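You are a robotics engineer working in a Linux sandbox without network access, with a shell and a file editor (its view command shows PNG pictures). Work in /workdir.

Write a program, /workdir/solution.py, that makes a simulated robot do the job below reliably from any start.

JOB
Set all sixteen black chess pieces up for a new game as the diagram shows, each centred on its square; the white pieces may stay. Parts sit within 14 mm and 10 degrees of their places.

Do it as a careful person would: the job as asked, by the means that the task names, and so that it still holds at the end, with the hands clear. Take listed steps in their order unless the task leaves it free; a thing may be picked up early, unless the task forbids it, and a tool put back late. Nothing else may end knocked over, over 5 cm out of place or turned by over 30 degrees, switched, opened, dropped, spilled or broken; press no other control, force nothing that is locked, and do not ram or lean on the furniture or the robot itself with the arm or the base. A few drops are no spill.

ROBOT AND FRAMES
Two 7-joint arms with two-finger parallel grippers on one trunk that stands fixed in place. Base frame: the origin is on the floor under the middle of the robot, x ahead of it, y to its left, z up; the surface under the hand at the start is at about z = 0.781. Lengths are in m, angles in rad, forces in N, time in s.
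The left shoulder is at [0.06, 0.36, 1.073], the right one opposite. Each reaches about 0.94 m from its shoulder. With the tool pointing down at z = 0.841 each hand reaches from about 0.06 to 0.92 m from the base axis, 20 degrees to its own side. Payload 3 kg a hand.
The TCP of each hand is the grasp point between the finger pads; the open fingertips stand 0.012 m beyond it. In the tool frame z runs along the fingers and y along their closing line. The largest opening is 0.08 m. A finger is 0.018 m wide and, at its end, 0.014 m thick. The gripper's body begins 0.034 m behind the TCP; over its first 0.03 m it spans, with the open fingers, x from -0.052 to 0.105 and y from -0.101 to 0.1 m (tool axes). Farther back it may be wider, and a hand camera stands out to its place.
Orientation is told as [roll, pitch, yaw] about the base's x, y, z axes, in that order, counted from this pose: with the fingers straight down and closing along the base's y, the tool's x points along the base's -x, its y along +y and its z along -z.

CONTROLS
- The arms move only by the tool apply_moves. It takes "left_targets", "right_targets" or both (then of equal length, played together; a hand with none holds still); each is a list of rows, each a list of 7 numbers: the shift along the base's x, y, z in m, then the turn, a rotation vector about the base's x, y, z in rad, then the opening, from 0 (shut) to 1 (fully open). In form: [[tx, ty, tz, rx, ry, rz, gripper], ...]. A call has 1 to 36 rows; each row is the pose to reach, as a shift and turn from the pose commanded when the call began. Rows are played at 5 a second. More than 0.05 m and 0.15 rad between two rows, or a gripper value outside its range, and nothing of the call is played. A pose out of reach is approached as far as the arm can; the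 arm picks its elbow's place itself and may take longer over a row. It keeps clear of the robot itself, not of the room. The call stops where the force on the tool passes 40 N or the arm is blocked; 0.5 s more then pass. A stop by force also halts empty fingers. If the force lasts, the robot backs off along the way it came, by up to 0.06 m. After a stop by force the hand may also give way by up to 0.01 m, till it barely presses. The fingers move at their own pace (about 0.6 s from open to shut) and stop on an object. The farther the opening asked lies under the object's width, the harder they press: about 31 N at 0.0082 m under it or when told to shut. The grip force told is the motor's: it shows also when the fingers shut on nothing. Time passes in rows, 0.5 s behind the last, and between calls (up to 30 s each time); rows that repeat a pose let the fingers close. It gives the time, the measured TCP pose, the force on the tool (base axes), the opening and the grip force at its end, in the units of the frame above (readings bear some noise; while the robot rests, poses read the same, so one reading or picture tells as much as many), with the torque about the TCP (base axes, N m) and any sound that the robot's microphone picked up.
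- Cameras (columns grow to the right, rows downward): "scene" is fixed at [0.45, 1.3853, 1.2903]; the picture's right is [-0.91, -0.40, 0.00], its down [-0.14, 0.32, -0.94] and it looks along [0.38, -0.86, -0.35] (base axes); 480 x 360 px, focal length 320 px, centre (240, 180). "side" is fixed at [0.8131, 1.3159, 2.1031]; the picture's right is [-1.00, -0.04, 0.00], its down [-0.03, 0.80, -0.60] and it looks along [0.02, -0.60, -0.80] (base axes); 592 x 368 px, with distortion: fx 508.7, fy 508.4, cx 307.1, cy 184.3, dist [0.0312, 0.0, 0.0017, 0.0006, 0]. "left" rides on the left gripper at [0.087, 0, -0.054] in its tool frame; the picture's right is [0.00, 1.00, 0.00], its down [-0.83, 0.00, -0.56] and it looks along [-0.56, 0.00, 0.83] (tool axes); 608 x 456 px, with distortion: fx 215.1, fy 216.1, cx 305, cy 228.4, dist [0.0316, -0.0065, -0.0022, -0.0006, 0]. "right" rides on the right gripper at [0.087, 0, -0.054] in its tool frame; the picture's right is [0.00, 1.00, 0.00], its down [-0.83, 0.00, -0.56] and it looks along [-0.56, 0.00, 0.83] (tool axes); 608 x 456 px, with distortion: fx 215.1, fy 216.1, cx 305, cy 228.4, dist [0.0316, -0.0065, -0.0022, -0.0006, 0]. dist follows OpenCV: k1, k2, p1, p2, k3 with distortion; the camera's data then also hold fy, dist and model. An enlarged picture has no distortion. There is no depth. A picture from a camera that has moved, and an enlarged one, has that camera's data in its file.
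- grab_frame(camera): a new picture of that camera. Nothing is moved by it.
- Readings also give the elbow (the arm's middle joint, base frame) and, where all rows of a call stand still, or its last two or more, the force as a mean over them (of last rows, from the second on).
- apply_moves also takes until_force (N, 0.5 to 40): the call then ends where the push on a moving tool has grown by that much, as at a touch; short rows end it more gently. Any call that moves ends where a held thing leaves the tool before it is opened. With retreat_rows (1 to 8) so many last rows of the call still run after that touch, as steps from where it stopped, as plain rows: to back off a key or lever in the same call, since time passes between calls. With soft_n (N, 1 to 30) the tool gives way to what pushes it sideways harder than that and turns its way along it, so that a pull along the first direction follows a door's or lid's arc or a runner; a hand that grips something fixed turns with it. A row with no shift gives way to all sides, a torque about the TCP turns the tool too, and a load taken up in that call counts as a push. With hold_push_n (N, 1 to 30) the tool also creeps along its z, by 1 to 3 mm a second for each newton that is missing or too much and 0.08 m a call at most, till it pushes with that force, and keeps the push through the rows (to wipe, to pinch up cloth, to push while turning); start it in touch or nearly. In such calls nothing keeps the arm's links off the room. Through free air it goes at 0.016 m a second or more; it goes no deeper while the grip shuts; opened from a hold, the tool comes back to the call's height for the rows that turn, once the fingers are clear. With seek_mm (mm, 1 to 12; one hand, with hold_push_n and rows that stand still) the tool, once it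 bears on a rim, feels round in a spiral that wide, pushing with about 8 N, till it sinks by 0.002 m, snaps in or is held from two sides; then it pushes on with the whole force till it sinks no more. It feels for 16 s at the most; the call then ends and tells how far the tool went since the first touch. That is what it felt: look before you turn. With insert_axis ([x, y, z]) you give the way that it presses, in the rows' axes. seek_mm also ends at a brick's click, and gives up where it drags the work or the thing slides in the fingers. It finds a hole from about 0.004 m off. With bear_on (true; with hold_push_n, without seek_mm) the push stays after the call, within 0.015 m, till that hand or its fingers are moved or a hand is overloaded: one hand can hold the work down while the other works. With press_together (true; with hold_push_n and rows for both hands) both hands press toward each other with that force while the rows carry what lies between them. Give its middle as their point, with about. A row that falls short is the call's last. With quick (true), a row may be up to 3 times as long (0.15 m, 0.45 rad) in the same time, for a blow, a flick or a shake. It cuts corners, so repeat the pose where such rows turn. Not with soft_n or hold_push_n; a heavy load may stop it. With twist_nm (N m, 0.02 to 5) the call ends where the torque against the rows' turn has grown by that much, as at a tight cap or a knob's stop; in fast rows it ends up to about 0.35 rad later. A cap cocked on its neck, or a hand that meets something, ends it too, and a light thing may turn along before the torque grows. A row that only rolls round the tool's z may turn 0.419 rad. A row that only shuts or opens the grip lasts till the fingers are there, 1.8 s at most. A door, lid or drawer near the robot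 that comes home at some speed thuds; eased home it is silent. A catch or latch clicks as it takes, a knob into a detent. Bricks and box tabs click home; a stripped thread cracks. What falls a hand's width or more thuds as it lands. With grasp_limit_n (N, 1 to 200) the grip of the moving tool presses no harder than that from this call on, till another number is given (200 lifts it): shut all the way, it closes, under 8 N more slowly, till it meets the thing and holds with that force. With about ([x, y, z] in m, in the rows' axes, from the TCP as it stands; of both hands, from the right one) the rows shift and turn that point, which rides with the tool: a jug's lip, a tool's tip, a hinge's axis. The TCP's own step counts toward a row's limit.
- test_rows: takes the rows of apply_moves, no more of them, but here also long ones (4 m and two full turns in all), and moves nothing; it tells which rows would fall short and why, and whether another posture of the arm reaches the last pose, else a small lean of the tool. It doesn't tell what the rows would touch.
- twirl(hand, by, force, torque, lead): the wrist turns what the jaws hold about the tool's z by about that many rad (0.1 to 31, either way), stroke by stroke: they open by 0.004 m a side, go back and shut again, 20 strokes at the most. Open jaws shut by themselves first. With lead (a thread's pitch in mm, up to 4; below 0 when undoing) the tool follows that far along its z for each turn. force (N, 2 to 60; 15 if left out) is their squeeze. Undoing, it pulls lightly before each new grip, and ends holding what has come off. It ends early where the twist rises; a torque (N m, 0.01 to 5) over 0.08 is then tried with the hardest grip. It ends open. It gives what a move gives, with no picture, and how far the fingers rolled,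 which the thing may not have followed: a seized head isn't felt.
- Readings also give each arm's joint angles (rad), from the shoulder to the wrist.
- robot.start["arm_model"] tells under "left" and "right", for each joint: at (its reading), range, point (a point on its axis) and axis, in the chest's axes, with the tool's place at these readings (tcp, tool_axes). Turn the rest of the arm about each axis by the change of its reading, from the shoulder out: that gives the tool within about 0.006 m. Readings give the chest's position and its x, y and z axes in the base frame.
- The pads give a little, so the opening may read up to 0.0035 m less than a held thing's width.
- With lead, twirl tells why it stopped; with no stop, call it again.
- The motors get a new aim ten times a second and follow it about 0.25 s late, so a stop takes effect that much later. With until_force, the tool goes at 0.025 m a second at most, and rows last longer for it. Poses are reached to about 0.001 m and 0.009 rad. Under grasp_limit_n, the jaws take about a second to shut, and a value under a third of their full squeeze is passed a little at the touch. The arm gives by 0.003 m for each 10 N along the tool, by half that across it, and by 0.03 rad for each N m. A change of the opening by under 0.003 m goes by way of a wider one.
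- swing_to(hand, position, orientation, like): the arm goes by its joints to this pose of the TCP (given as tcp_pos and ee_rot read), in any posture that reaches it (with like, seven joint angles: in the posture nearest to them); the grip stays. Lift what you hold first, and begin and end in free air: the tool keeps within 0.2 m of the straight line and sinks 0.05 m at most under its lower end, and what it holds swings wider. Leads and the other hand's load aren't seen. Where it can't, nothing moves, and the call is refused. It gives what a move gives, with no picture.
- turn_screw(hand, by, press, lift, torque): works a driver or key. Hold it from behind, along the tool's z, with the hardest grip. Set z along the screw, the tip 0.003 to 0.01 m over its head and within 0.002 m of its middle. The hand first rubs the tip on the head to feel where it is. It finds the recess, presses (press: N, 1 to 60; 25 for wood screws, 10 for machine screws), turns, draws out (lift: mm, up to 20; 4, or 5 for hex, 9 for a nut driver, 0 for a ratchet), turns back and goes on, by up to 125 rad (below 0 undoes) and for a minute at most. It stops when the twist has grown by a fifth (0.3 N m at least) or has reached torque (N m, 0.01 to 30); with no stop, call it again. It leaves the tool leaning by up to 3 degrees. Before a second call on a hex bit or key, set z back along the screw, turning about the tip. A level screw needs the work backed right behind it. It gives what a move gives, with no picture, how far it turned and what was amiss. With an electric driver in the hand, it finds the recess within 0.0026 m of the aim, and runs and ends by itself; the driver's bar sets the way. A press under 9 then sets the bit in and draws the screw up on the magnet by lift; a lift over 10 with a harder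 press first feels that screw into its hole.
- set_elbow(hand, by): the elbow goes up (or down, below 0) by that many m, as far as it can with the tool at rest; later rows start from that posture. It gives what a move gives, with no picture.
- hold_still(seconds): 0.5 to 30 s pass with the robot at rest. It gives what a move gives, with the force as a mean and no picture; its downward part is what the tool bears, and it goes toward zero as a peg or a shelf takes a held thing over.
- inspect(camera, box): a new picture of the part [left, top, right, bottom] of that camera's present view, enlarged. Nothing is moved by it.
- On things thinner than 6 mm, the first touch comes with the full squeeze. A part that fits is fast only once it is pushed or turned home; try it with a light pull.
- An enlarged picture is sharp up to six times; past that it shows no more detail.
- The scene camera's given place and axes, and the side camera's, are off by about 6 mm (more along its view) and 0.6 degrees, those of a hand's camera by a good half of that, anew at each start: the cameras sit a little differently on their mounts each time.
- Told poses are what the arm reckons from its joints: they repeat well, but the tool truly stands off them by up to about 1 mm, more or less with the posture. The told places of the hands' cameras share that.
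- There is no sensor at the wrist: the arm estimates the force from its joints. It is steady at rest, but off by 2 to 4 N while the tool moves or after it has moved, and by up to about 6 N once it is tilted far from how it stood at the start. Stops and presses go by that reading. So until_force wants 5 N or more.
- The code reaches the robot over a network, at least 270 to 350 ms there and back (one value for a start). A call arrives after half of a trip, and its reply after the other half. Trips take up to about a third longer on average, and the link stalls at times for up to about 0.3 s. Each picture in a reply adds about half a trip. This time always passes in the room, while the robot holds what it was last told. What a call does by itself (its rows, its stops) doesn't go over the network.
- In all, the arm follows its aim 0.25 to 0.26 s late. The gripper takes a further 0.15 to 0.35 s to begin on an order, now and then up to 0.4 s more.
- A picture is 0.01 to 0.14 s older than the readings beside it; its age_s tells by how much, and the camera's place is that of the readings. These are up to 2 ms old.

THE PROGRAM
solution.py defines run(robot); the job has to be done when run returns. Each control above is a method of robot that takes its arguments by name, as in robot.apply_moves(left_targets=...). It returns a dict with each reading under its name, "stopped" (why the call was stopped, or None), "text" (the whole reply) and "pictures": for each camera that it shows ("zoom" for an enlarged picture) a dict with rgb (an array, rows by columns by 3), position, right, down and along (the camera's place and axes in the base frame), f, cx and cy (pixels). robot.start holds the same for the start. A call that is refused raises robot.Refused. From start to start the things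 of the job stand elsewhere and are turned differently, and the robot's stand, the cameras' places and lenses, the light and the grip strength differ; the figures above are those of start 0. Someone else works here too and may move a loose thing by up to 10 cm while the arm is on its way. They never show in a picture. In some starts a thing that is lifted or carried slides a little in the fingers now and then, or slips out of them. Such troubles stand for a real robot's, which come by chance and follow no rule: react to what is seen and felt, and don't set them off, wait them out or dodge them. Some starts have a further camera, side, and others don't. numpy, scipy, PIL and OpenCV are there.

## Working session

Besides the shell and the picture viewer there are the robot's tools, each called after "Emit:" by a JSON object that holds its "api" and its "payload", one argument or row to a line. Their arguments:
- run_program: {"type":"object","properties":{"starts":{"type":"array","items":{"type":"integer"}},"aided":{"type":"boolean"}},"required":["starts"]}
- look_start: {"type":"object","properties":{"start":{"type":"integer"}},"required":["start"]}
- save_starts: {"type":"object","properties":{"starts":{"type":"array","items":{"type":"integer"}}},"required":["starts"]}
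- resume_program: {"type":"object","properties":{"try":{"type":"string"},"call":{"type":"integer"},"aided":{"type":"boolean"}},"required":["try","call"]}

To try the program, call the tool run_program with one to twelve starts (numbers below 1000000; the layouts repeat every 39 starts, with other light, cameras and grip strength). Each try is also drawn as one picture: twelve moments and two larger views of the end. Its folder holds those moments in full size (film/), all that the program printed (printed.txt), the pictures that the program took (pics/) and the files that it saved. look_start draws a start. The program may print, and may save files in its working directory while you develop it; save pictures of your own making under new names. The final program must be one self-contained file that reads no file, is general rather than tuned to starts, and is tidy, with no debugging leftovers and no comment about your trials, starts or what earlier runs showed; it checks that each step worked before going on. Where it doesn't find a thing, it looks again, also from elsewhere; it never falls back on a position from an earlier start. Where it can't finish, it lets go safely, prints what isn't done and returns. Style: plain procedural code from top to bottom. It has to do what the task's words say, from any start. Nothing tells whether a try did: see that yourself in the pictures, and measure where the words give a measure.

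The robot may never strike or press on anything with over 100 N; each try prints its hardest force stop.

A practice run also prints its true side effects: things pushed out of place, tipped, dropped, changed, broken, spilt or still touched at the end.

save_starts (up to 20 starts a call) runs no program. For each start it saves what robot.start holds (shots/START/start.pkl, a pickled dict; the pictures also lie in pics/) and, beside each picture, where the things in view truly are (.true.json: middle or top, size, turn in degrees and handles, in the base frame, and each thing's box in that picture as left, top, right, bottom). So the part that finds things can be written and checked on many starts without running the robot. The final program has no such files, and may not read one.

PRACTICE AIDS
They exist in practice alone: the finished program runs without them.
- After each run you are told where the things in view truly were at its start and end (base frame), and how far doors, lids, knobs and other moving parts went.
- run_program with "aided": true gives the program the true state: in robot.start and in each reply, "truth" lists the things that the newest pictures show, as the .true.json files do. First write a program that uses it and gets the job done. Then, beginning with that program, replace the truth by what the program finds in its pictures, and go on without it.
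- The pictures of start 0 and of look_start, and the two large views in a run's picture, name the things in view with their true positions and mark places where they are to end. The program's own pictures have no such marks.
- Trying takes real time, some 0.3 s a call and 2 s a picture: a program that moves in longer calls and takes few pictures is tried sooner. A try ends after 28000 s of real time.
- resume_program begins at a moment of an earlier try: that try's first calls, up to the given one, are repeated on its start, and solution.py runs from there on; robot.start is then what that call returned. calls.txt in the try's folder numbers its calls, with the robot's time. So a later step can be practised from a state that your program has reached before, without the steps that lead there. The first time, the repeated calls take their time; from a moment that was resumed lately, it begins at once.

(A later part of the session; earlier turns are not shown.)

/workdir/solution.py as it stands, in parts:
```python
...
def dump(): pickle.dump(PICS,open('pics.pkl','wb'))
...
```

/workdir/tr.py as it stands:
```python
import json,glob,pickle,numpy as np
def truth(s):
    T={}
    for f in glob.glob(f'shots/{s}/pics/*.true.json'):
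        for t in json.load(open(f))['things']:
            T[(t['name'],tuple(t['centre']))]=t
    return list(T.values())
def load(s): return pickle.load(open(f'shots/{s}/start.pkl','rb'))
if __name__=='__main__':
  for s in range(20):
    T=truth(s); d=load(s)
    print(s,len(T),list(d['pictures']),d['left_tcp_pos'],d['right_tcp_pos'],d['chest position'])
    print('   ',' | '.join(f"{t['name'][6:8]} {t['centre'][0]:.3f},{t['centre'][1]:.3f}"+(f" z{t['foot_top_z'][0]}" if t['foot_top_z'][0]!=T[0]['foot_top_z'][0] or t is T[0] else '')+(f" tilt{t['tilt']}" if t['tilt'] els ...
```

```bash
cd /workdir; head -12 runs/005_start9/printed.txt | cut -c1-200; cat > mont.py <<'E'
import cv2,numpy as np,pickle
def gam(im,g=0.6): return (255*(im/255.)**g).astype(np.uint8)
def montage(ims,out,cols=3,w=560,g=0.6,labels=None,rgb=True):
    L=[]
    for i,im in enumerate(ims):
        if im.ndim==2: im=np.dstack([im]*3)
        im=cv2.resize(np.ascontiguousarray(im[...,::-1] if rgb else im),(w,int(w*ims[0].shape[0]/ims[0].shape[1])),interpolation=cv2.INTER_AREA if w<im.shape[1] else cv2.INTER_CUBIC); im=gam(im,g)
        cv2.putText(im,str(labels[i] if labels else i),(4,18),0,0.6,(0,255,255),1); L.append(im)
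    while len(L)%cols: L.append(L[0]*0)
    cv2.imwrite(out,np.vstack([np.hstack(L[i:i+cols]) for i in range(0,len(L),cols)]))
E
python3 -c "
from mont import *
P=pickle.load(open('runs/005_start9/pics.pkl','rb'))
print([(i,p['tag']) for i,p in enumerate(P)])
ix=list(range(8,24)); montage([P[i]['rgb'][::-1,::-1] for i in ix],'v/a.png',4,420,labels=ix)
"
```

```text
go left [0.45 0.45 1.1 ] err [-0.6 -0.1  0. ] 0.34 None t 1.5 q [-0.126, -0.482, -0.093, 2.478, -0.044, 1.14, -0.192] gap 0.08 F [-1.3, -2.2, 0.3] []
go right [0.62 0.   1.05] err [-0.8  0.4  0.2] 0.2 None t 3.6 q [0.349, 0.391, 0.264, 1.604, -0.11, 1.164, 0.639] gap 0.08 F [-2.2, 0.4, 0.6] []
go right [ 0.66 -0.08  1.  ] err [ 0.3  0.  -0.2] 0.18 None t 7.0 q [0.148, 0.429, 0.333, 1.691, -0.157, 1.045, -0.342] gap 0.08 F [-0.6, -0.4, -0.2] []
go right [0.66 0.1  1.  ] err [ 0.  -0.3  0.2] 0.2 None t 11.5 q [0.604, 0.761, 0.079, 1.121, -0.058, 1.265, 1.555] gap 0.08 F [-2.1, -1.1, 0.8] []
go right [0.72 0.   1.08] err [-30.5  49.2 -40.6] 27.82 None t 14.3 q [0.48, 1.059, 0.182, 0.473, 0.003, 1.768, 1.023] gap 0.08 F [-3.1, -0.9, 0.0] []
go right [0.44 0.   1.  ] err [0.2 0.1 0. ] 0.13 None t 18.8 q [0.447, -0.068, 0.347, 2.417, -0.417, 0.581, 1.121] gap 0.08 F [-2.8, -1.0, 1.6] []
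go right [0.44 0.   0.9 ] err [-0.6 -0.4  0.7] 0.33 None t 22.4 q [-0.934, -0.735, 1.808, 2.588, -0.356, -0.084, 1.47] gap 0.08 F [-1.6, 0.5, 1.1] []
go right [ 0.44 -0.3   0.92] err [ 0.6  1.  -0.5] 0.52 None t 31.3 q [-1.147, -1.281, 1.464, 2.985, 2.215, 1.461, -1.838] gap 0.08 F [-1.6, -1.5, 0.4] []
go right [ 0.6 -0.3  0.9] err [-0.5 -0.7  0.1] 0.35 None t 32.9 q [-1.888, -1.292, 1.621, 2.307, 1.998, 1.85, -2.231] gap 0.08 F [-3.0, -0.7, 1.1] []
go right [ 0.5  -0.15  1.05] err [ 0.3  0.4 -0.5] 0.47 None t 40.5 q [-1.379, -1.363, 1.18, 2.342, 1.606, 1.988, -2.096] gap 0.08 F [-2.2, -1.9, -1.0] []
go right [ 0.5  -0.1   1.12] err [-0.3 -1.2  1.1] 0.43 None t 42.3 q [-1.337, -1.143, 1.148, 2.361, 1.831, 2.065, -1.997] gap 0.08 F [-2.5, 1.1, -0.9] []
go left [0.5  0.2  1.05] err [-0.6  0.4 -0.4] 0.19 None t 44.8 q [0.253, -0.213, 0.094, 2.367, 0.021, 0.988, -0.717] gap 0.08 F [-0.7, -0.6, -0.6] []
[(0, 'board'), (1, 'board'), (2, 'board'), (3, 'board'), (4, 'board'), (5, 'board'), (6, 'board'), (7, 'board'), (8, 'low'), (9, 'black bishop'), (10, 'black queen'), (11, 'black king'), (12, 'black bishop'), (13, 'black knight'), (14, 'black rook'), (15, 'low'), (16, 'black bishop'), (17, 'black queen'), (18, 'black king'), (19, 'black bishop'), (20, 'black knight'), (21, 'black rook'), (22, 'black pawn'), (23, 'black pawn'), (24, 'hand'), (25, 'finger'), (26, 'hand'), (27, 'finger'), (28, 'hand'), (29, 'finger'), (30, 'hand'), (31, 'finger'), (32, 'hand'), (33, 'finger'), (34, 'hand'), (35, 'finger')]
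```

View /workdir/v/a.png

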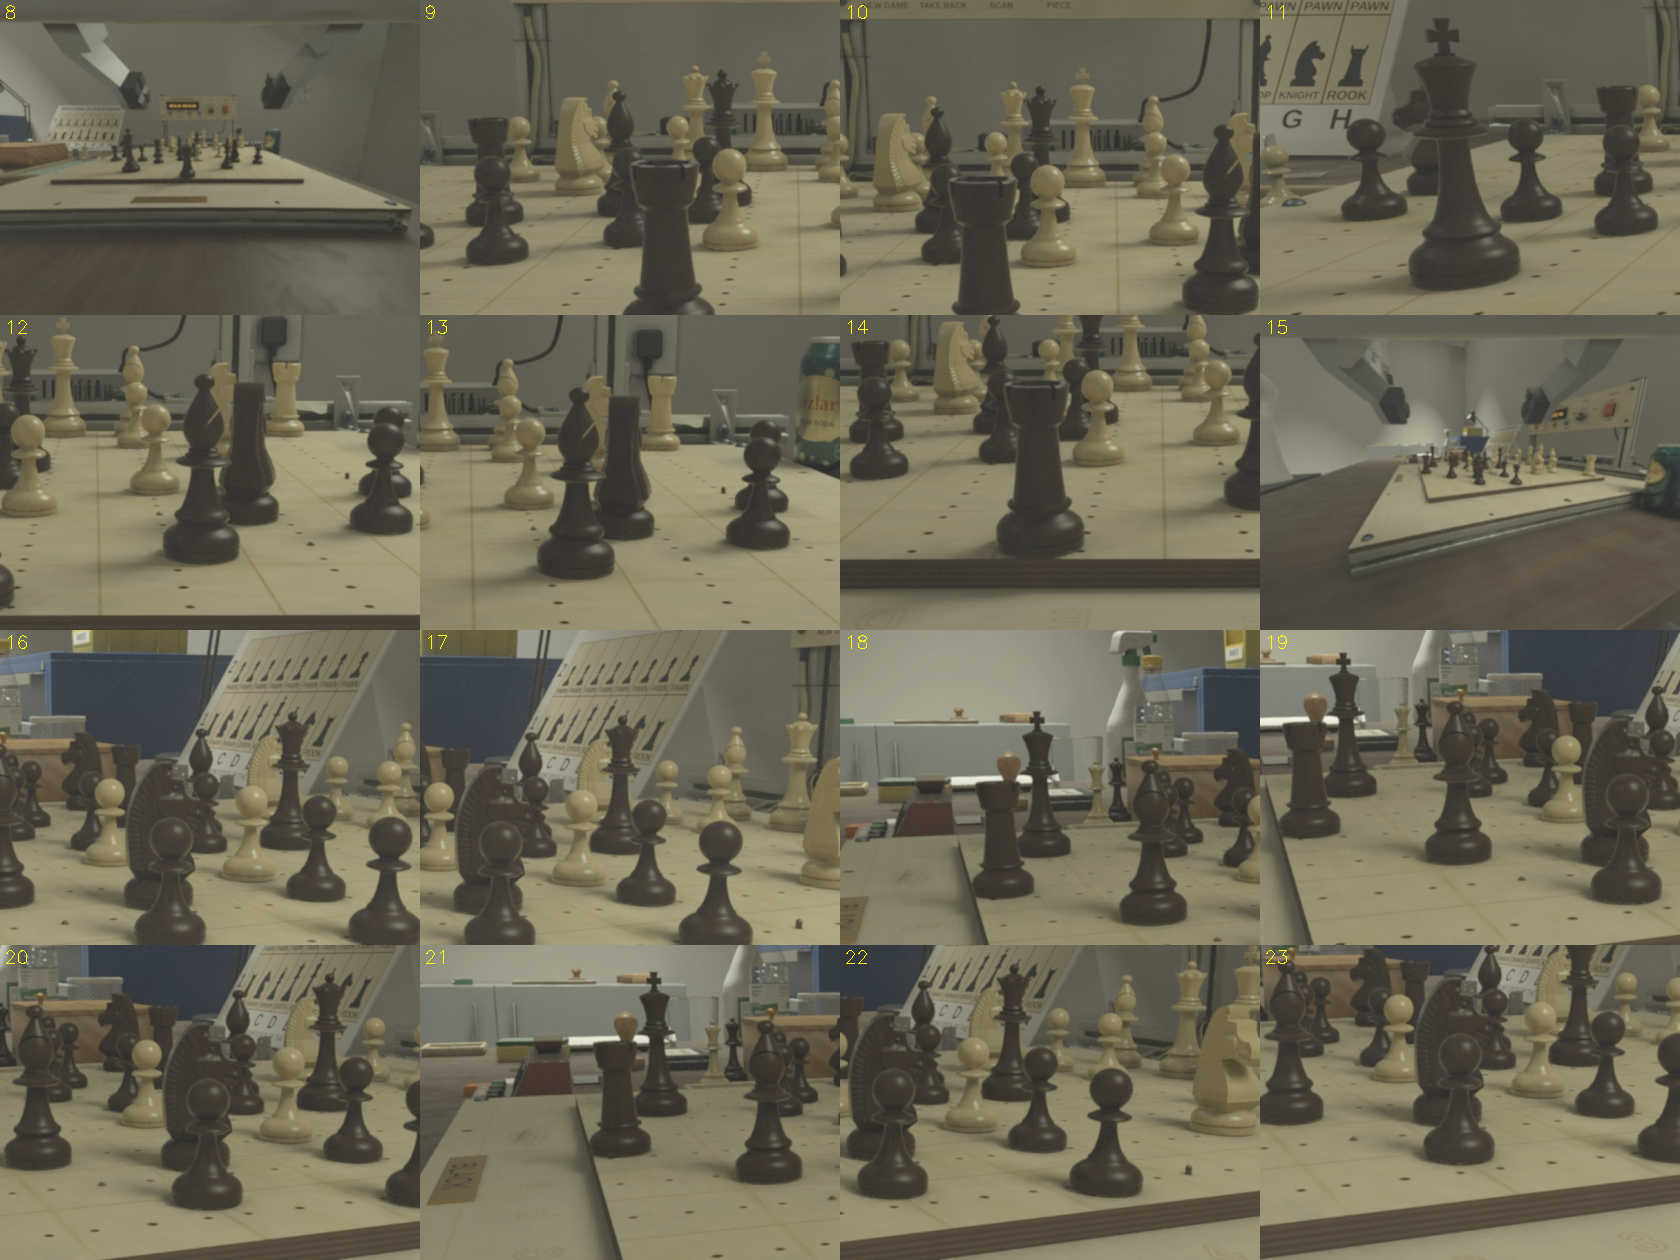

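```bash
cd /workdir; cat > ortho.py <<'E'
import numpy as np,cv2,pickle
from scipy.spatial.transform import Rotation as Rot
def proj(p,X):
    d=np.asarray(X)-p['position']; x=d@p['right']; y=d@p['down']; z=d@p['along']; x=x/z; y=y/z
    if 'dist' in p:
        k1,k2,p1,p2,k3=p['dist']; r=x*x+y*y; s=1+k1*r+k2*r*r+k3*r**3
        x,y=x*s+2*p1*x*y+p2*(r+2*x*x), y*s+p1*(r+2*y*y)+2*p2*x*y
    return p['cx']+p['f']*x, p['cy']+p.get('fy',p['f'])*y
def plane(p,o,a,b,ra,rb,res,grid=0.01,g=0.55,lab=1):
    A,B=np.meshgrid(np.arange(ra[0],ra[1],res),np.arange(rb[1],rb[0],-res))
    X=np.array(o)+A[...,None]*np.array(a)+B[...,None]*np.array(b); u,v=proj(p,X)
    im=cv2.remap(np.ascontiguousarray(p['rgb'][...,::-1]),(u-.5).astype('f4'),(v-.5).astype('f4'),cv2.INTER_CUBIC); im=(255*(im/255.)**g).astype(np.uint8)
    if grid:
        ov=im.copy()
        for k in range(int(np.ceil(ra[0]/grid)),int(ra[1]/grid)+1):
            x=int(round((k*grid-ra[0])/res)); cv2.line(ov,(x,0),(x,im.shape[0]),(0,255,255) if k else (0,0,255),1)
            if k%lab==0: cv2.putText(im,str(round(k*grid*1000)),(x+1,10),0,0.35,(255,255,255),1);cv2.putText(ov,str(round(k*grid*1000)),(x+1,10),0,0.35,(255,255,255),1)
        for k in range(int(np.ceil(rb[0]/grid)),int(rb[1]/grid)+1):
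            y=int(round((rb[1]-k*grid)/res)); cv2.line(ov,(0,y),(im.shape[1],y),(0,255,255) if k else (0,0,255),1)
            if k%lab==0: cv2.putText(im,str(round(k*grid*1000)),(1,y-1),0,0.35,(255,255,255),1);cv2.putText(ov,str(round(k*grid*1000)),(1,y-1),0,0.35,(255,255,255),1)
        im=cv2.addWeighted(im,0.75,ov,0.25,0)
    return im
E
python3 -c "
from ortho import *
P=pickle.load(open('runs/005_start9/pics.pkl','rb'))
def f(i,ra,rb,res,lab): return plane(P[i],P[i]['reading']['left_tcp_pos'],[1,0,0],[0,0,1],ra,rb,res,lab=lab)
top=np.hstack([f(i,(-.14,.14),(-.03,.22),0.00035,2) for i in (24,26)])
bot=np.hstack([f(i,(-.07,.07),(-.025,.075),0.000175,1) for i in (25,29)])
w=min(top.shape[1],bot.shape[1])
cv2.imwrite('v/a.png',np.vstack([top[:,:w],bot[:,:w]])); print(P[24]['position'])
"
```

```text
[ 0.4999 -0.1942  1.0788]
```

View /workdir/v/a.png

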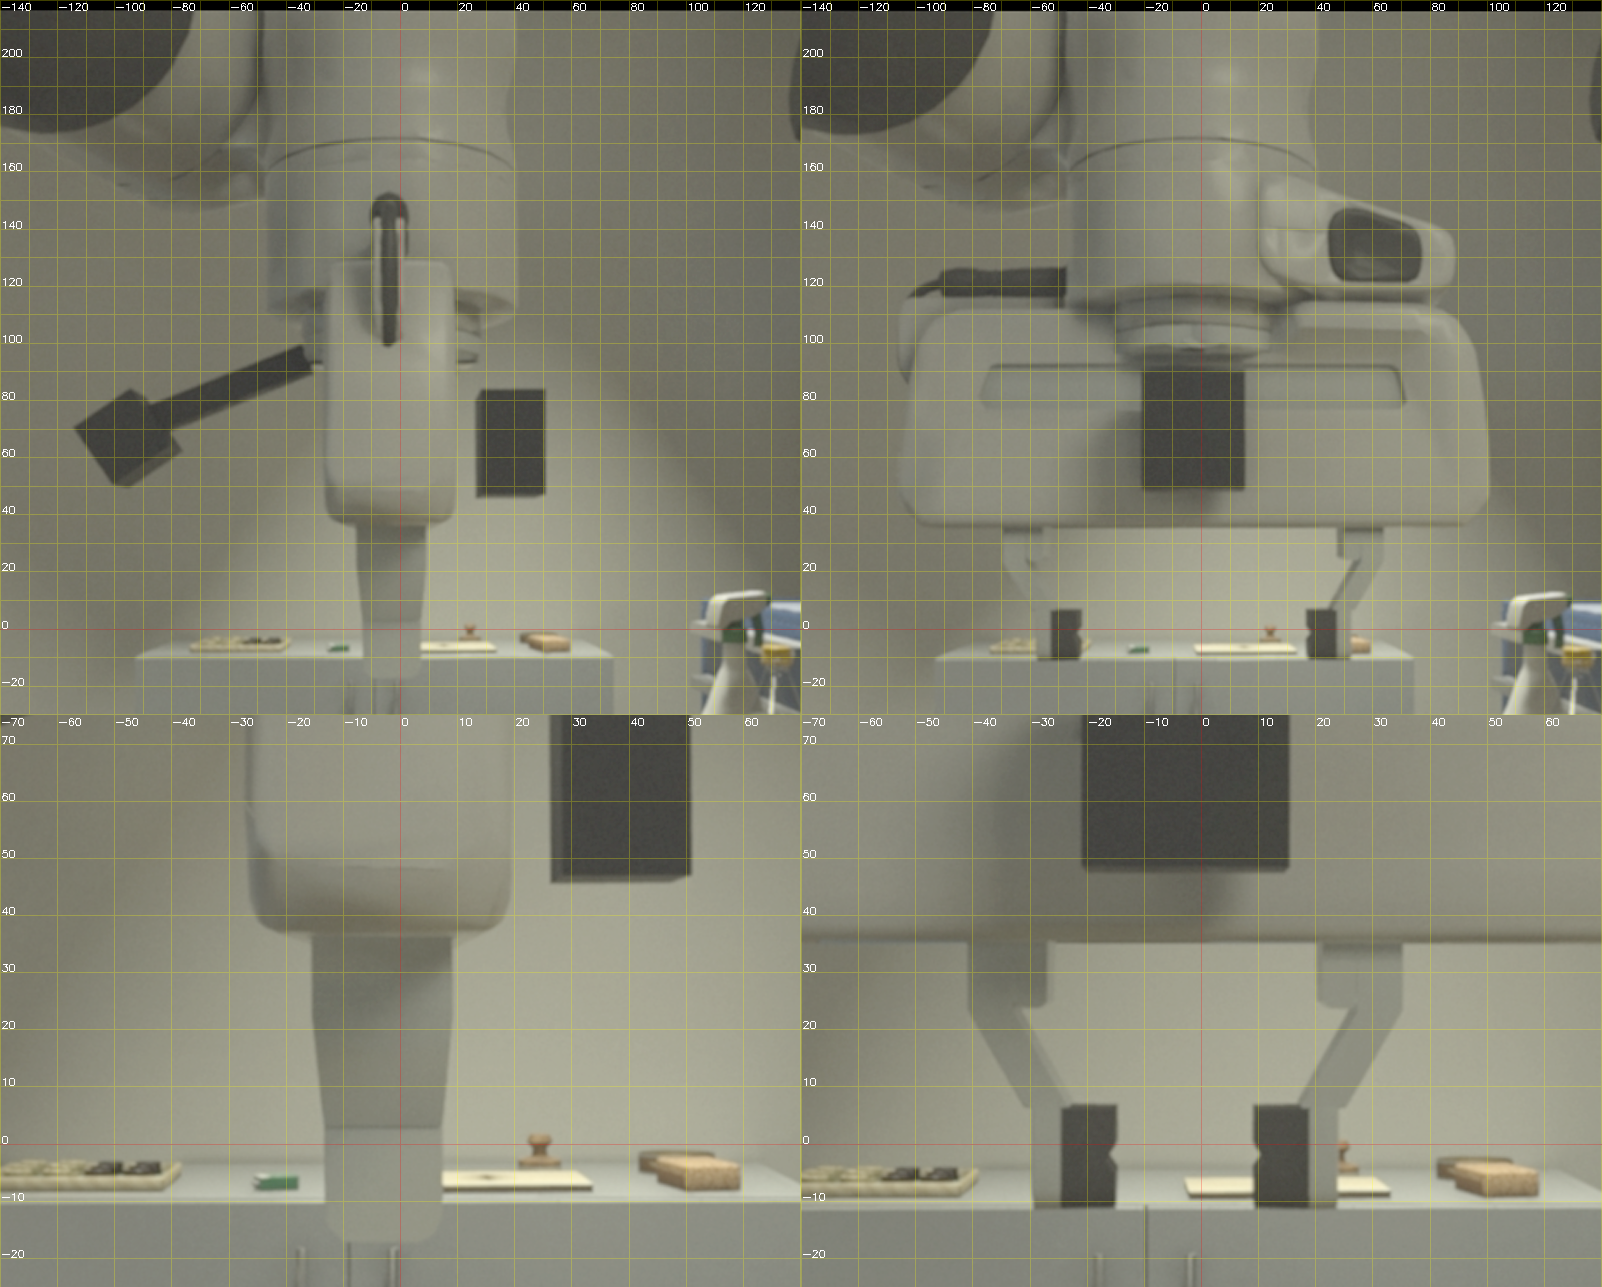

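```bash
cd /workdir; python3 -c "
from ortho import *
P=pickle.load(open('runs/005_start9/pics.pkl','rb'))
a=plane(P[1],[0,0,0.791],[0,-1,0],[1,0,0],(-.4,.3),(.48,1.1),0.0008,grid=0.05)
b=plane(P[2],[0,0,0.791],[0,-1,0],[1,0,0],(-.4,.3),(.48,1.1),0.0008,grid=0.05)
cv2.imwrite('v/a.png',np.hstack([a,b]))
"
```

```text
(no output)
```

View /workdir/v/a.png

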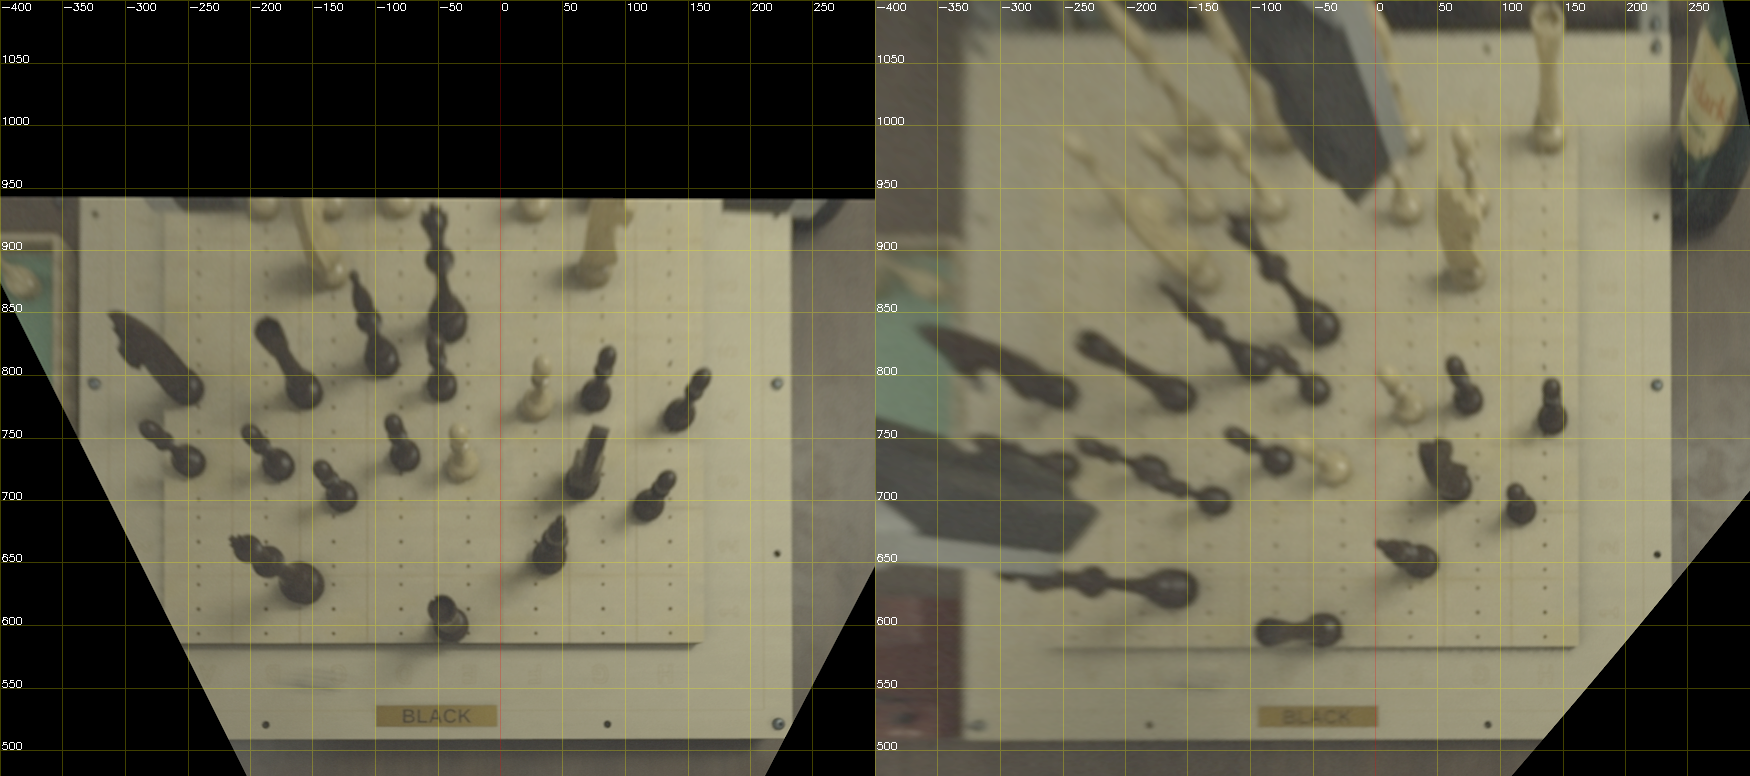

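```bash
cd /workdir; cat > cal0.py <<'E'
from ortho import *
from scipy.optimize import least_squares
P=pickle.load(open('runs/005_start9/pics.pkl','rb'))
def corr(p,m):
    q=dict(p); C=np.array([p['right'],p['down'],p['along']]); q['position']=p['position']+m[:3]@C
    C=Rot.from_rotvec(m[3:6]).as_matrix().T@C; q['right'],q['down'],q['along']=C; return q
IJ=np.array([(i,j,k) for i in range(8) for j in range(8) for k in(-1,0,1)])
def holes(b):
    l=np.c_[(IJ[:,0]-3.5)*b[3]+IJ[:,2]*b[4],(IJ[:,1]-3.5)*b[5]]; c,s=np.cos(b[2]),np.sin(b[2])
    return np.c_[b[0]+c*l[:,0]-s*l[:,1],b[1]+s*l[:,0]+c*l[:,1],np.full(len(l),b[6] if len(b)>6 else 0.791)]
def blobs(p):
    g=np.log(p['rgb'].astype('f4').mean(2)+5); d=cv2.GaussianBlur(g,(0,0),3)-cv2.GaussianBlur(g,(0,0),1.1)
    m=(d==cv2.dilate(d,np.ones((5,5))))&(d>0.04); m[:2]=m[-2:]=0; m[:,:2]=m[:,-2:]=0
    v,u=np.nonzero(m); du=.5*(d[v,u-1]-d[v,u+1])/(d[v,u-1]+d[v,u+1]-2*d[v,u]); dv=.5*(d[v-1,u]-d[v+1,u])/(d[v-1,u]+d[v+1,u]-2*d[v,u])
    return np.c_[u+du+.5,v+dv+.5]
if __name__=='__main__':
  from scipy.spatial import cKDTree
  ix=[0,1,2,3,4,5,6,7]; B={i:blobs(P[i]) for i in ix}
  x=np.r_[0.8,0.05,0,0.054,0.0195,0.054,0.791,np.zeros(6),0,0]
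  def res(x,M):
    H=holes(x[:7]); return np.concatenate([(np.array(proj(corr(P[i],x[7:13]),H[a])).T+x[13:15]-B[i][b]).ravel() for i,(a,b) in M.items()]+[(x[6:7]-0.791)*1e3])
  for tol in (5,4,3,2,1.5,1.2):
    M={}
    for i in ix:
        d,j=cKDTree(B[i]).query(np.array(proj(corr(P[i],x[7:13]),holes(x[:7]))).T+x[13:15]); M[i]=(np.nonzero(d<tol)[0],j[d<tol])
    r=least_squares(res,x,args=(M,),loss='soft_l1',f_scale=.3,x_scale='jac'); x=r.x
    print([len(m[0]) for m in M.values()],np.median(abs(r.fun)).round(3),x.round(5))
  print(np.sqrt(np.diag(np.linalg.inv(r.jac.T@r.jac))).round(5)*0.2)
  np.save('cal9.npy',x)
E
python3 cal0.py
```

```text
[103, 122, 118, 102, 131, 99, 130, 126] 0.195 [ 0.80095  0.04986 -0.00296  0.05449  0.0198   0.05454  0.79202 -0.00196
 -0.00176 -0.0068  -0.00491 -0.00381  0.00276 -0.00345  0.57189]
[98, 120, 98, 110, 123, 127, 122, 126] 0.167 [ 0.80096  0.04989 -0.00176  0.05454  0.01985  0.05457  0.79219 -0.00176
 -0.00194 -0.00728 -0.00528 -0.00395  0.00171  0.2541   0.47477]
[84, 115, 87, 105, 112, 117, 113, 122] 0.152 [ 0.801    0.04982 -0.00278  0.05455  0.01985  0.05458  0.7922  -0.00157
 -0.00195 -0.00732 -0.00514 -0.00434  0.00264  0.29645  0.42294]
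[68, 107, 74, 101, 91, 108, 100, 115] 0.133 [ 0.80101  0.04982 -0.00264  0.05455  0.01985  0.05457  0.79213 -0.00159
 -0.00194 -0.00723 -0.00509 -0.00428  0.0025   0.30146  0.436  ]
[62, 107, 68, 100, 89, 105, 97, 113] 0.128 [ 0.80103  0.04983 -0.00267  0.05456  0.01986  0.05458  0.79211 -0.00161
 -0.00196 -0.00725 -0.00502 -0.00426  0.00254  0.28716  0.4    ]
[58, 106, 65, 99, 86, 102, 96, 111] 0.124 [ 0.80102  0.04984 -0.00244  0.05456  0.01985  0.05457  0.79212 -0.00166
 -0.00196 -0.00721 -0.00504 -0.00415  0.00234  0.27845  0.40776]
[8.2000e-05 8.6000e-05 1.2120e-03 5.0000e-05 2.2000e-05 4.8000e-05
 1.2800e-04 2.4400e-04 1.1000e-04 3.5600e-04 2.0600e-04 6.5200e-04
 1.0320e-03 4.2702e-02 4.2966e-02]
```

```bash
cd /workdir; cat > prof.py <<'E'
from cal0 import *
x=np.load('cal9.npy')
T={ (t['name'],tuple(t['centre'])):t for p in P if p['truth'] for t in p['truth']}
def side(i,c,res=0.00014,H=0.094):
    p=corr(P[i],x[7:13]); c=np.array([c[0],c[1],0.791]); d=c-p['position']; print(i,'elev',np.degrees(np.arctan2(-d[2]-0.03,np.hypot(*d[:2]))).round(1)); d[2]=0; d/=np.linalg.norm(d)
    return plane(p,c,np.cross(d,[0,0,1]),[0,0,1],(-.022,.022),(-.008,H),res,grid=0.005,g=0.45)
if __name__=='__main__':
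  a=np.hstack([side(11,(0.63,0.154)),side(18,(0.63,0.154)),side(17,(0.839,0.039)),side(12,(0.651,-0.041)),side(14,(0.597,0.036))])
  b=np.hstack([side(22,(0.764,-0.146)),side(23,(0.692,-0.121)),side(20,(0.713,-0.068)),side(12,(0.713,-0.068)),side(19,(0.786,0.249))])
  cv2.imwrite('v/a.png',np.vstack([a,b[180:]]))
E
python3 prof.py
```

```text
11 elev 9.4
18 elev 5.6
17 elev 6.0
12 elev 9.8
14 elev 11.7
22 elev 9.6
23 elev 10.1
20 elev 8.5
12 elev 8.2
19 elev 4.6
```

View /workdir/v/a.png

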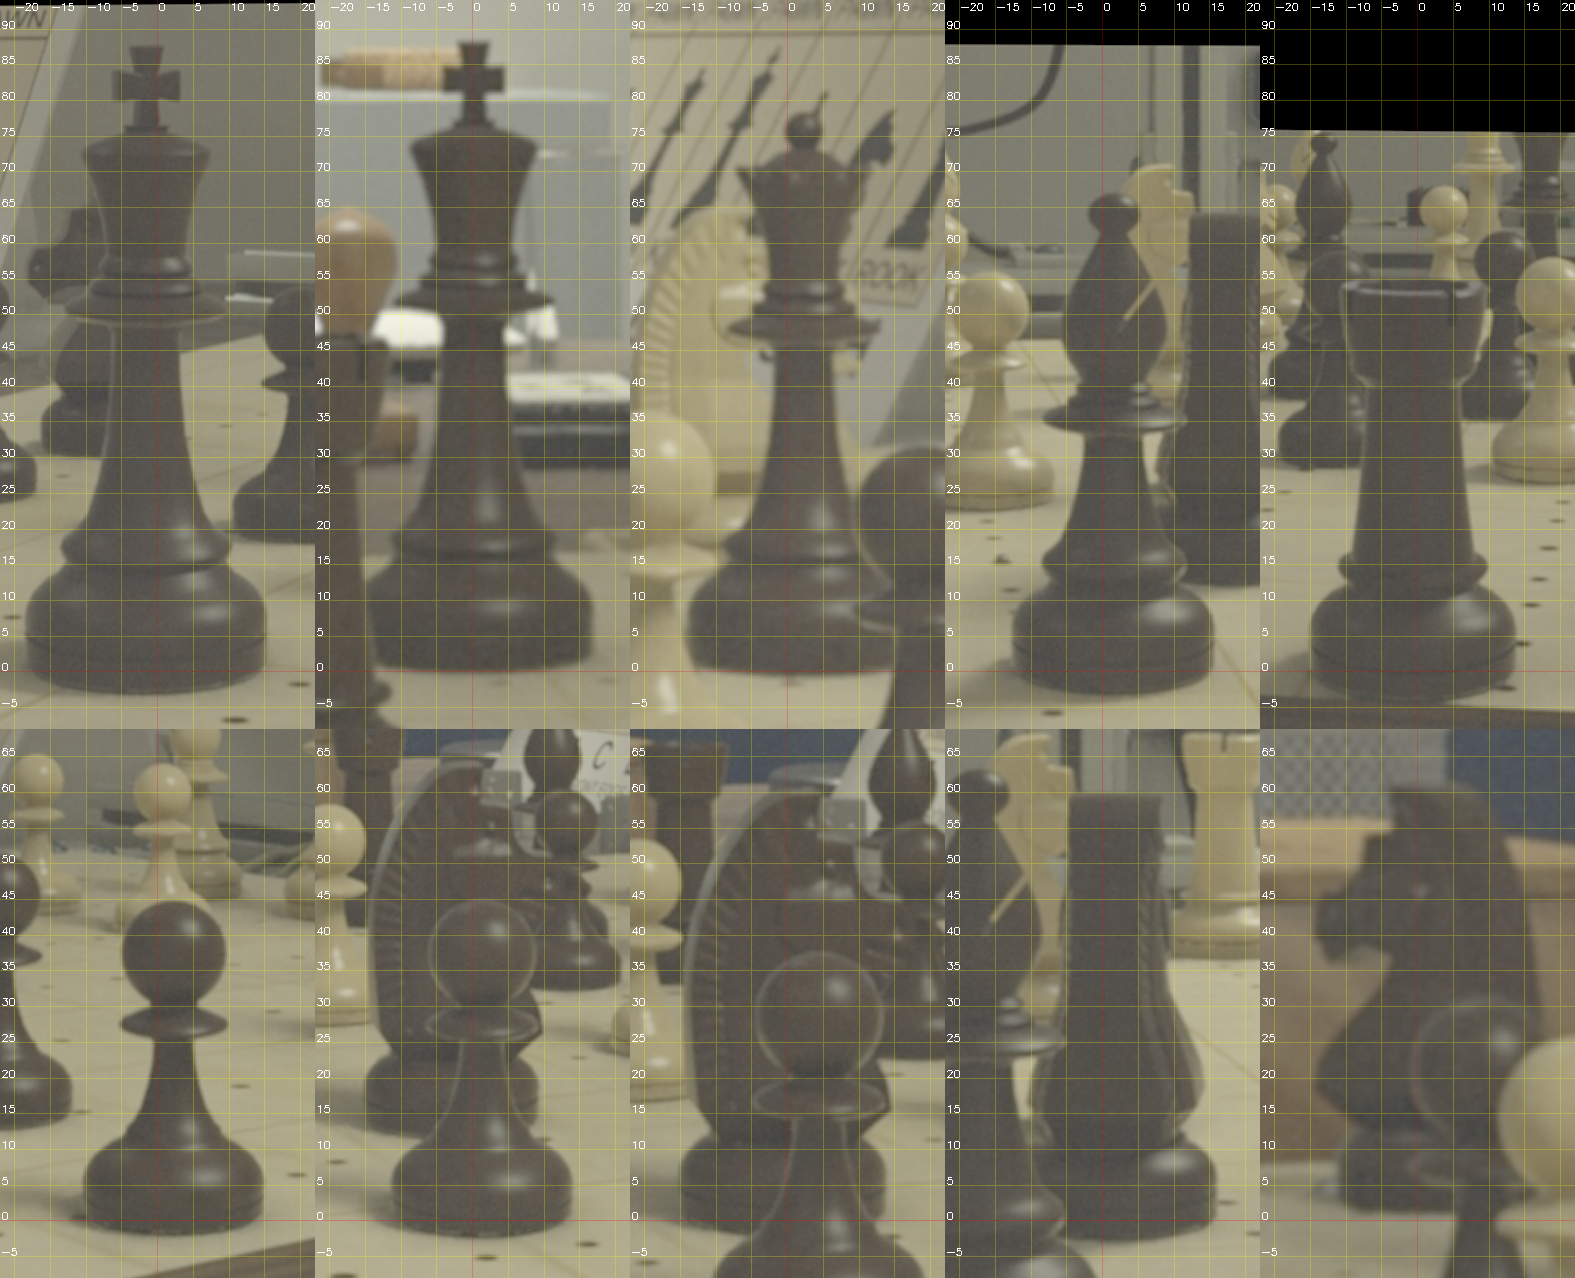

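```bash
cd /workdir; mkdir -p src; cat > src/a_base.py <<'E'
import itertools

import cv2
import numpy as np
from scipy.optimize import least_squares, linear_sum_assignment
from scipy.spatial import cKDTree
from scipy.spatial.transform import Rotation

PITCH = 0.054
HOLE_STEP = 0.0197
BOARD_HALF = 4 * PITCH
BOARD_STEP = 0.010
PLATE_HALF = 0.293
PLATE_Z = 0.781

HANDS = ("right", "left")
SIDE = {"right": -1.0, "left": 1.0}
TOOL_DOWN = np.diag([-1.0, 1.0, -1.0])
MAX_GAP = 0.08
UP = np.array([0.0, 0.0, 1.0])


def turn(axis, angle):
    return Rotation.from_rotvec(np.asarray(axis, float) * angle).as_matrix()


def tool_axes(yaw, lean=0.0):
    """Tool axes for a heading; a positive lean swings the fingers out along that heading."""
    return turn(UP, yaw) @ turn([0, -1, 0], lean) @ TOOL_DOWN


def hand_boxes(gap):
    """The hand as boxes in the tool frame, each given by its low and its high corner."""
    g = 500 * gap
    boxes = [[-20, -102, -64, 20, 102, -34], [-32, -106, -125, 32, 104, -64],
             [-53, -18, -85, -26, 18, -46], [73, -14, -84, 111, 14, -49],
             [28, -6, -100, 75, 6, -70], [-46, -46, -260, 46, 46, -105],
             [-9, g, -6, 9, g + 15, 12], [-10, g + 5, -15, 10, g + 21, -6], [-11, g + 9, -34, 11, g + 27, -15],
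             [-9, -g - 15, -6, 9, -g, 12], [-10, -g - 21, -15, 10, -g - 5, -6], [-11, -g - 27, -34, 11, -g - 9, -15]]
    return np.array(boxes, float).reshape(-1, 2, 3) / 1000


def box_corners(box):
    return np.array(list(itertools.product(*box.T)))


def tool_pose(job, hand):
    reading = job["reading"]
    axes = Rotation.from_euler("xyz", reading[hand + "_ee_rot"]).as_matrix() @ TOOL_DOWN
    return np.array(reading[hand + "_tcp_pos"], float), axes


def finger_gap(job, hand):
    return job["reading"][hand + "_finger_gap"]


def rows_through(job, hand, poses, gap, step):
    """Rows that lead straight from the present pose through the given poses."""
    start, start_axes = tool_pose(job, hand)
    place, axes, rows = start, start_axes, []
    for goal, goal_axes in poses:
        spin = Rotation.from_matrix(goal_axes @ axes.T).as_rotvec()
        count = int(max(1, np.ceil(np.linalg.norm(goal - place) / step), np.ceil(np.linalg.norm(spin) / 0.13)))
        for share in np.arange(1, count + 1) / count:
            rotvec = Rotation.from_matrix(turn(spin, share) @ axes @ start_axes.T).as_rotvec()
            shift = place + share * (goal - place) - start
            rows.append([*shift.tolist(), *rotvec.tolist(), min(1.0, gap / MAX_GAP)])
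        place, axes = goal, goal_axes
    return rows


def move(job, hand, place, axes, gap, step=0.045):
    rows = rows_through(job, hand, [(np.asarray(place, float), axes)], gap, step)
    job["reading"] = job["robot"].apply_moves(**{hand + "_targets": rows[:36]})


def camera_of(view, mount):
    """Place and axes (rows: right, down, along) of a view's camera, corrected for its mount."""
    return view["position"] + mount[:3] @ view["axes"], turn(mount[3:], -1.0) @ view["axes"]


def project(view, points, camera=None):
    """Pixels and depths of points given in the base frame."""
    place, axes = camera or view["camera"]
    local = (points - place) @ axes.T
    depth = np.maximum(local[..., 2], 1e-3)
    x, y = local[..., 0] / depth, local[..., 1] / depth
    if view["dist"] is not None:
        k1, k2, p1, p2, k3 = view["dist"]
        r2 = np.minimum(x * x + y * y, 4.0)
        scale = 1 + r2 * (k1 + r2 * (k2 + r2 * k3))
        x, y = (x * scale + 2 * p1 * x * y + p2 * (r2 + 2 * x * x),
                y * scale + 2 * p2 * x * y + p1 * (r2 + 2 * y * y))
    return np.stack([view["fx"] * x + view["cx"], view["fy"] * y + view["cy"]], -1), depth


def make_view(job, hand, picture):
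    """A hand camera's picture with its geometry and the mask of what the hand leaves free."""
    view = {"hand": hand, "rgb": np.asarray(picture["rgb"]), "position": np.array(picture["position"], float),
            "axes": np.array([picture["right"], picture["down"], picture["along"]], float),
            "fx": picture["f"], "fy": picture.get("fy", picture["f"]),
            "cx": picture["cx"], "cy": picture["cy"], "dist": picture.get("dist")}
    view["camera"] = camera_of(view, job["mount"][hand])
    view["tool"] = place, axes = tool_pose(job, hand)
    hidden = np.zeros(view["rgb"].shape[:2], np.uint8)
    boxes = hand_boxes(finger_gap(job, hand))
    for box in boxes[[0, 6, 7, 8, 9, 10, 11]]:
        grown = box + np.array([[-0.004], [0.004]])
        pixels, _ = project(view, place + box_corners(grown) @ axes.T)
        cv2.fillConvexPoly(hidden, cv2.convexHull(np.clip(pixels, -9000, 9000).astype(np.int32)), 1)
    view["free"] = hidden == 0
    return view


def sample(image, pixels, outside=0.0):
    pixels = pixels.astype(np.float32)
    return cv2.remap(image, pixels[..., 0], pixels[..., 1], cv2.INTER_LINEAR,
                     borderMode=cv2.BORDER_CONSTANT, borderValue=outside)


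def log_brightness(view):
    return np.log(view["rgb"].astype(np.float32).mean(2) + 5)


def to_base(board, local):
    """Base-frame points from points in the board's frame (origin: middle of its top)."""
    return np.asarray(local, float) @ turn(UP, board[3]).T + board[:3]


def to_board(board, points):
    return (np.asarray(points, float) - board[:3]) @ turn(UP, board[3])


def find_plate(views):
    """Coarse pose of the pale square plate under the board, and the contrast along its edges."""
    cell, reach = 0.003, 110
    xs, ys = np.arange(0.2, 1.45, cell), np.arange(-0.75, 0.75, cell)
    ground = np.stack([*np.meshgrid(xs, ys, indexing="ij"), np.full((len(xs), len(ys)), PLATE_Z)], -1)
    best = (0.0, None)
    for yaw in np.radians(np.arange(-15, 15.1, 1.0)):
        score = 0.0
        for axis in (0, 1):
            normal, along = turn(UP, yaw)[:, axis], turn(UP, yaw)[:, 1 - axis]
            total, seen = 0.0, 0.0
            for view in views:
                image = np.where(view["free"], log_brightness(view), np.nan).astype(np.float32)
                ahead, behind = (sample(image, project(view, ground + s * 0.004 * normal)[0], np.nan) for s in (1, -1))
                step = np.clip(ahead - behind, -0.5, 0.5)
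                total, seen = total + np.nan_to_num(step), seen + np.isfinite(step)
            kernel = np.zeros((2 * reach + 41, 2 * reach + 41), np.float32)
            for sign in (1, -1):
                edge = sign * PLATE_HALF * normal + np.linspace(-PLATE_HALF, PLATE_HALF, 200)[:, None] * along
                index = np.round(edge[:, :2] / cell).astype(int) + reach + 20
                np.add.at(kernel, tuple(index.T), -sign / 800)
            score = score + cv2.filter2D((total / np.maximum(seen, 1)).astype(np.float32), -1, kernel,
                                         borderType=cv2.BORDER_CONSTANT)
        i, j = np.unravel_index(np.argmax(score), score.shape)
        if score[i, j] > best[0]:
            best = (float(score[i, j]), np.array([xs[i], ys[j], PLATE_Z + BOARD_STEP, yaw]))
    return best
E
cat > t1.py <<'E'
import time,sys
exec(open('src/a_base.py').read())
from tr import *
for s in range(0,40):
    d=load(s); job={'reading':d,'mount':{h:np.zeros(6) for h in HANDS}}
    V=[make_view(job,h,d['pictures'][h]) for h in HANDS]
    t=time.time(); sc,b=find_plate(V); print(s,round(sc,2),b[:2].round(3),np.degrees(b[3]).round(1),round(time.time()-t,1),end=' | ' if s%2==0 else '\n')
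E
python3 t1.py
```

```text
0 0.35 [0.809 0.054] 0.0 4.3 | 1 0.34 [ 0.8   -0.003] 0.0 4.3
2 0.4 [ 0.8   -0.003] 0.0 4.3 | 3 0.39 [ 0.794 -0.003] 1.0 4.4
4 0.43 [0.803 0.096] 0.0 4.4 | 5 0.38 [0.797 0.102] 0.0 7.3
6 0.36 [0.794 0.093] 0.0 7.3 | 7 0.45 [ 0.803 -0.003] 0.0 7.2
8 0.39 [0.854 0.048] 0.0 7.2 | 9 0.45 [0.803 0.054] 0.0 7.3
10 0.43 [ 0.803 -0.048] 0.0 7.3 | 11 0.46 [0.8   0.096] 0.0 7.2
12 0.39 [0.797 0.   ] 0.0 5.7 | 13 0.4 [0.803 0.   ] 0.0 5.8
14 0.45 [ 0.8   -0.003] 0.0 6.0 | 15 0.39 [0.803 0.045] 0.0 5.9
16 0.34 [0.797 0.   ] -1.0 5.9 | 17 0.4 [0.797 0.048] 0.0 6.4
18 0.36 [ 0.794 -0.054] 0.0 6.7 | 19 0.39 [ 0.797 -0.003] 0.0 6.5
20 0.35 [ 0.803 -0.102] 0.0 6.9 | 21 0.31 [0.794 0.   ] 0.0 7.4
22 0.35 [0.8   0.045] 0.0 7.6 | 23 0.33 [ 0.797 -0.099] 0.0 7.6
24 0.47 [0.8   0.099] 0.0 7.6 | 25 0.35 [ 0.809 -0.003] 0.0 7.6
26 0.45 [0.8 0. ] 0.0 7.5 | 27 0.33 [ 0.803 -0.003] 0.0 8.1
28 0.41 [ 0.797 -0.003] 0.0 8.6 | 29 0.39 [ 0.797 -0.003] 0.0 8.7
30 0.41 [ 0.8   -0.003] 0.0 8.6 | 31 0.39 [0.803 0.   ] 0.0 8.3
32 0.45 [0.8 0. ] 0.0 8.5 | 33 0.36 [0.797 0.   ] 0.0 8.3
34 0.42 [ 0.803 -0.003] 0.0 8.5 | 35 0.26 [0.806 0.003] 0.0 8.4
36 0.44 [ 0.8   -0.003] 0.0 7.8 | 37 0.31 [0.797 0.09 ] 0.0 7.9
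38 0.36 [ 0.8   -0.051] 0.0 8.0 | 39 0.4 [0.794 0.051] 0.0 8.4
```

```bash
cd /workdir; python3 - <<'E'
s=open('src/a_base.py').read()
i=s.index('def find_plate')
s=s[:i]+'''def find_plate(views):
    """Coarse pose of the pale square plate under the board, and the contrast along its edges."""
    cell, reach = 0.003, 130
    xs, ys = np.arange(0.2, 1.45, cell), np.arange(-0.75, 0.75, cell)
    ground = np.stack([*np.meshgrid(xs, ys, indexing="ij"), np.full((len(xs), len(ys)), PLATE_Z)], -1)
    images = [np.where(view["free"], log_brightness(view), np.nan).astype(np.float32) for view in views]
    slopes = []
    for normal in 0.004 * np.eye(3)[:2]:
        steps = np.array([sample(image, project(view, ground + normal)[0], np.nan)
                          - sample(image, project(view, ground - normal)[0], np.nan)
                          for view, image in zip(views, images)])
        seen = np.maximum(np.isfinite(steps).sum(0), 1)
        slopes.append((np.nansum(np.clip(steps, -0.5, 0.5), 0) / seen).astype(np.float32))
    best = (0.0, None)
    for yaw in np.radians(np.arange(-15, 15.1, 1.0)):
        axes, score = turn(UP, yaw).T, 0.0
        for k in (0, 1):
            kernel = np.zeros((2 * reach + 1, 2 * reach + 1), np.float32)
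            for sign in (1, -1):
                edge = PLATE_HALF * (sign * axes[k] + np.linspace(-1, 1, 200)[:, None] * axes[1 - k])
                np.add.at(kernel, tuple(np.round(edge[:, :2] / cell).astype(int).T + reach), -sign / 800)
            score = score + cv2.filter2D(slopes[k], -1, kernel, borderType=cv2.BORDER_CONSTANT)
        i, j = np.unravel_index(np.argmax(score), score.shape)
        if score[i, j] > best[0]:
            best = (float(score[i, j]), np.array([xs[i], ys[j], PLATE_Z + BOARD_STEP, yaw]))
    return best
'''
open('src/a_base.py','w').write(s)
E
cat src/a_base.py > solution.py; cat >> solution.py <<'E'

import pickle
def run(robot):
    job={'robot':robot,'reading':robot.start,'mount':{h:np.zeros(6) for h in HANDS}}
    V=[make_view(job,h,robot.start['pictures'][h]) for h in HANDS]
    sc,b=find_plate(V); out=[]
    def shot(h,box):
        r=robot.inspect(camera=h,box=box) if box else robot.grab_frame(camera=h)
        out.append(dict(hand=h,picture=list(r['pictures'].values())[0],reading={k:v for k,v in job['reading'].items() if k not in('pictures','text')},box=box))
    for h in HANDS:
        s=SIDE[h]; o='left' if h=='right' else 'right'
        move(job,o,[0.4,-s*0.42,1.08],tool_axes(0),0.08)
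        for k,(x,y,z,yaw,lean) in enumerate([(-0.20,0.11,1.05,0,0),(-0.10,0.24,1.02,-65,0),(-0.22,0.0,1.0,35,0),(-0.33,0.1,0.98,-10,18)]):
            move(job,h,[b[0]+x,b[1]+s*y,z],tool_axes(np.radians(s*yaw),np.radians(lean)),0.08)
            if k==0: shot(h,None)
            shot(h,[90,0,518,321] if k<3 else [130,40,478,301])
    pickle.dump(dict(shots=out,board=b),open('survey.pkl','wb'))
E
```

```text
(no output)
```

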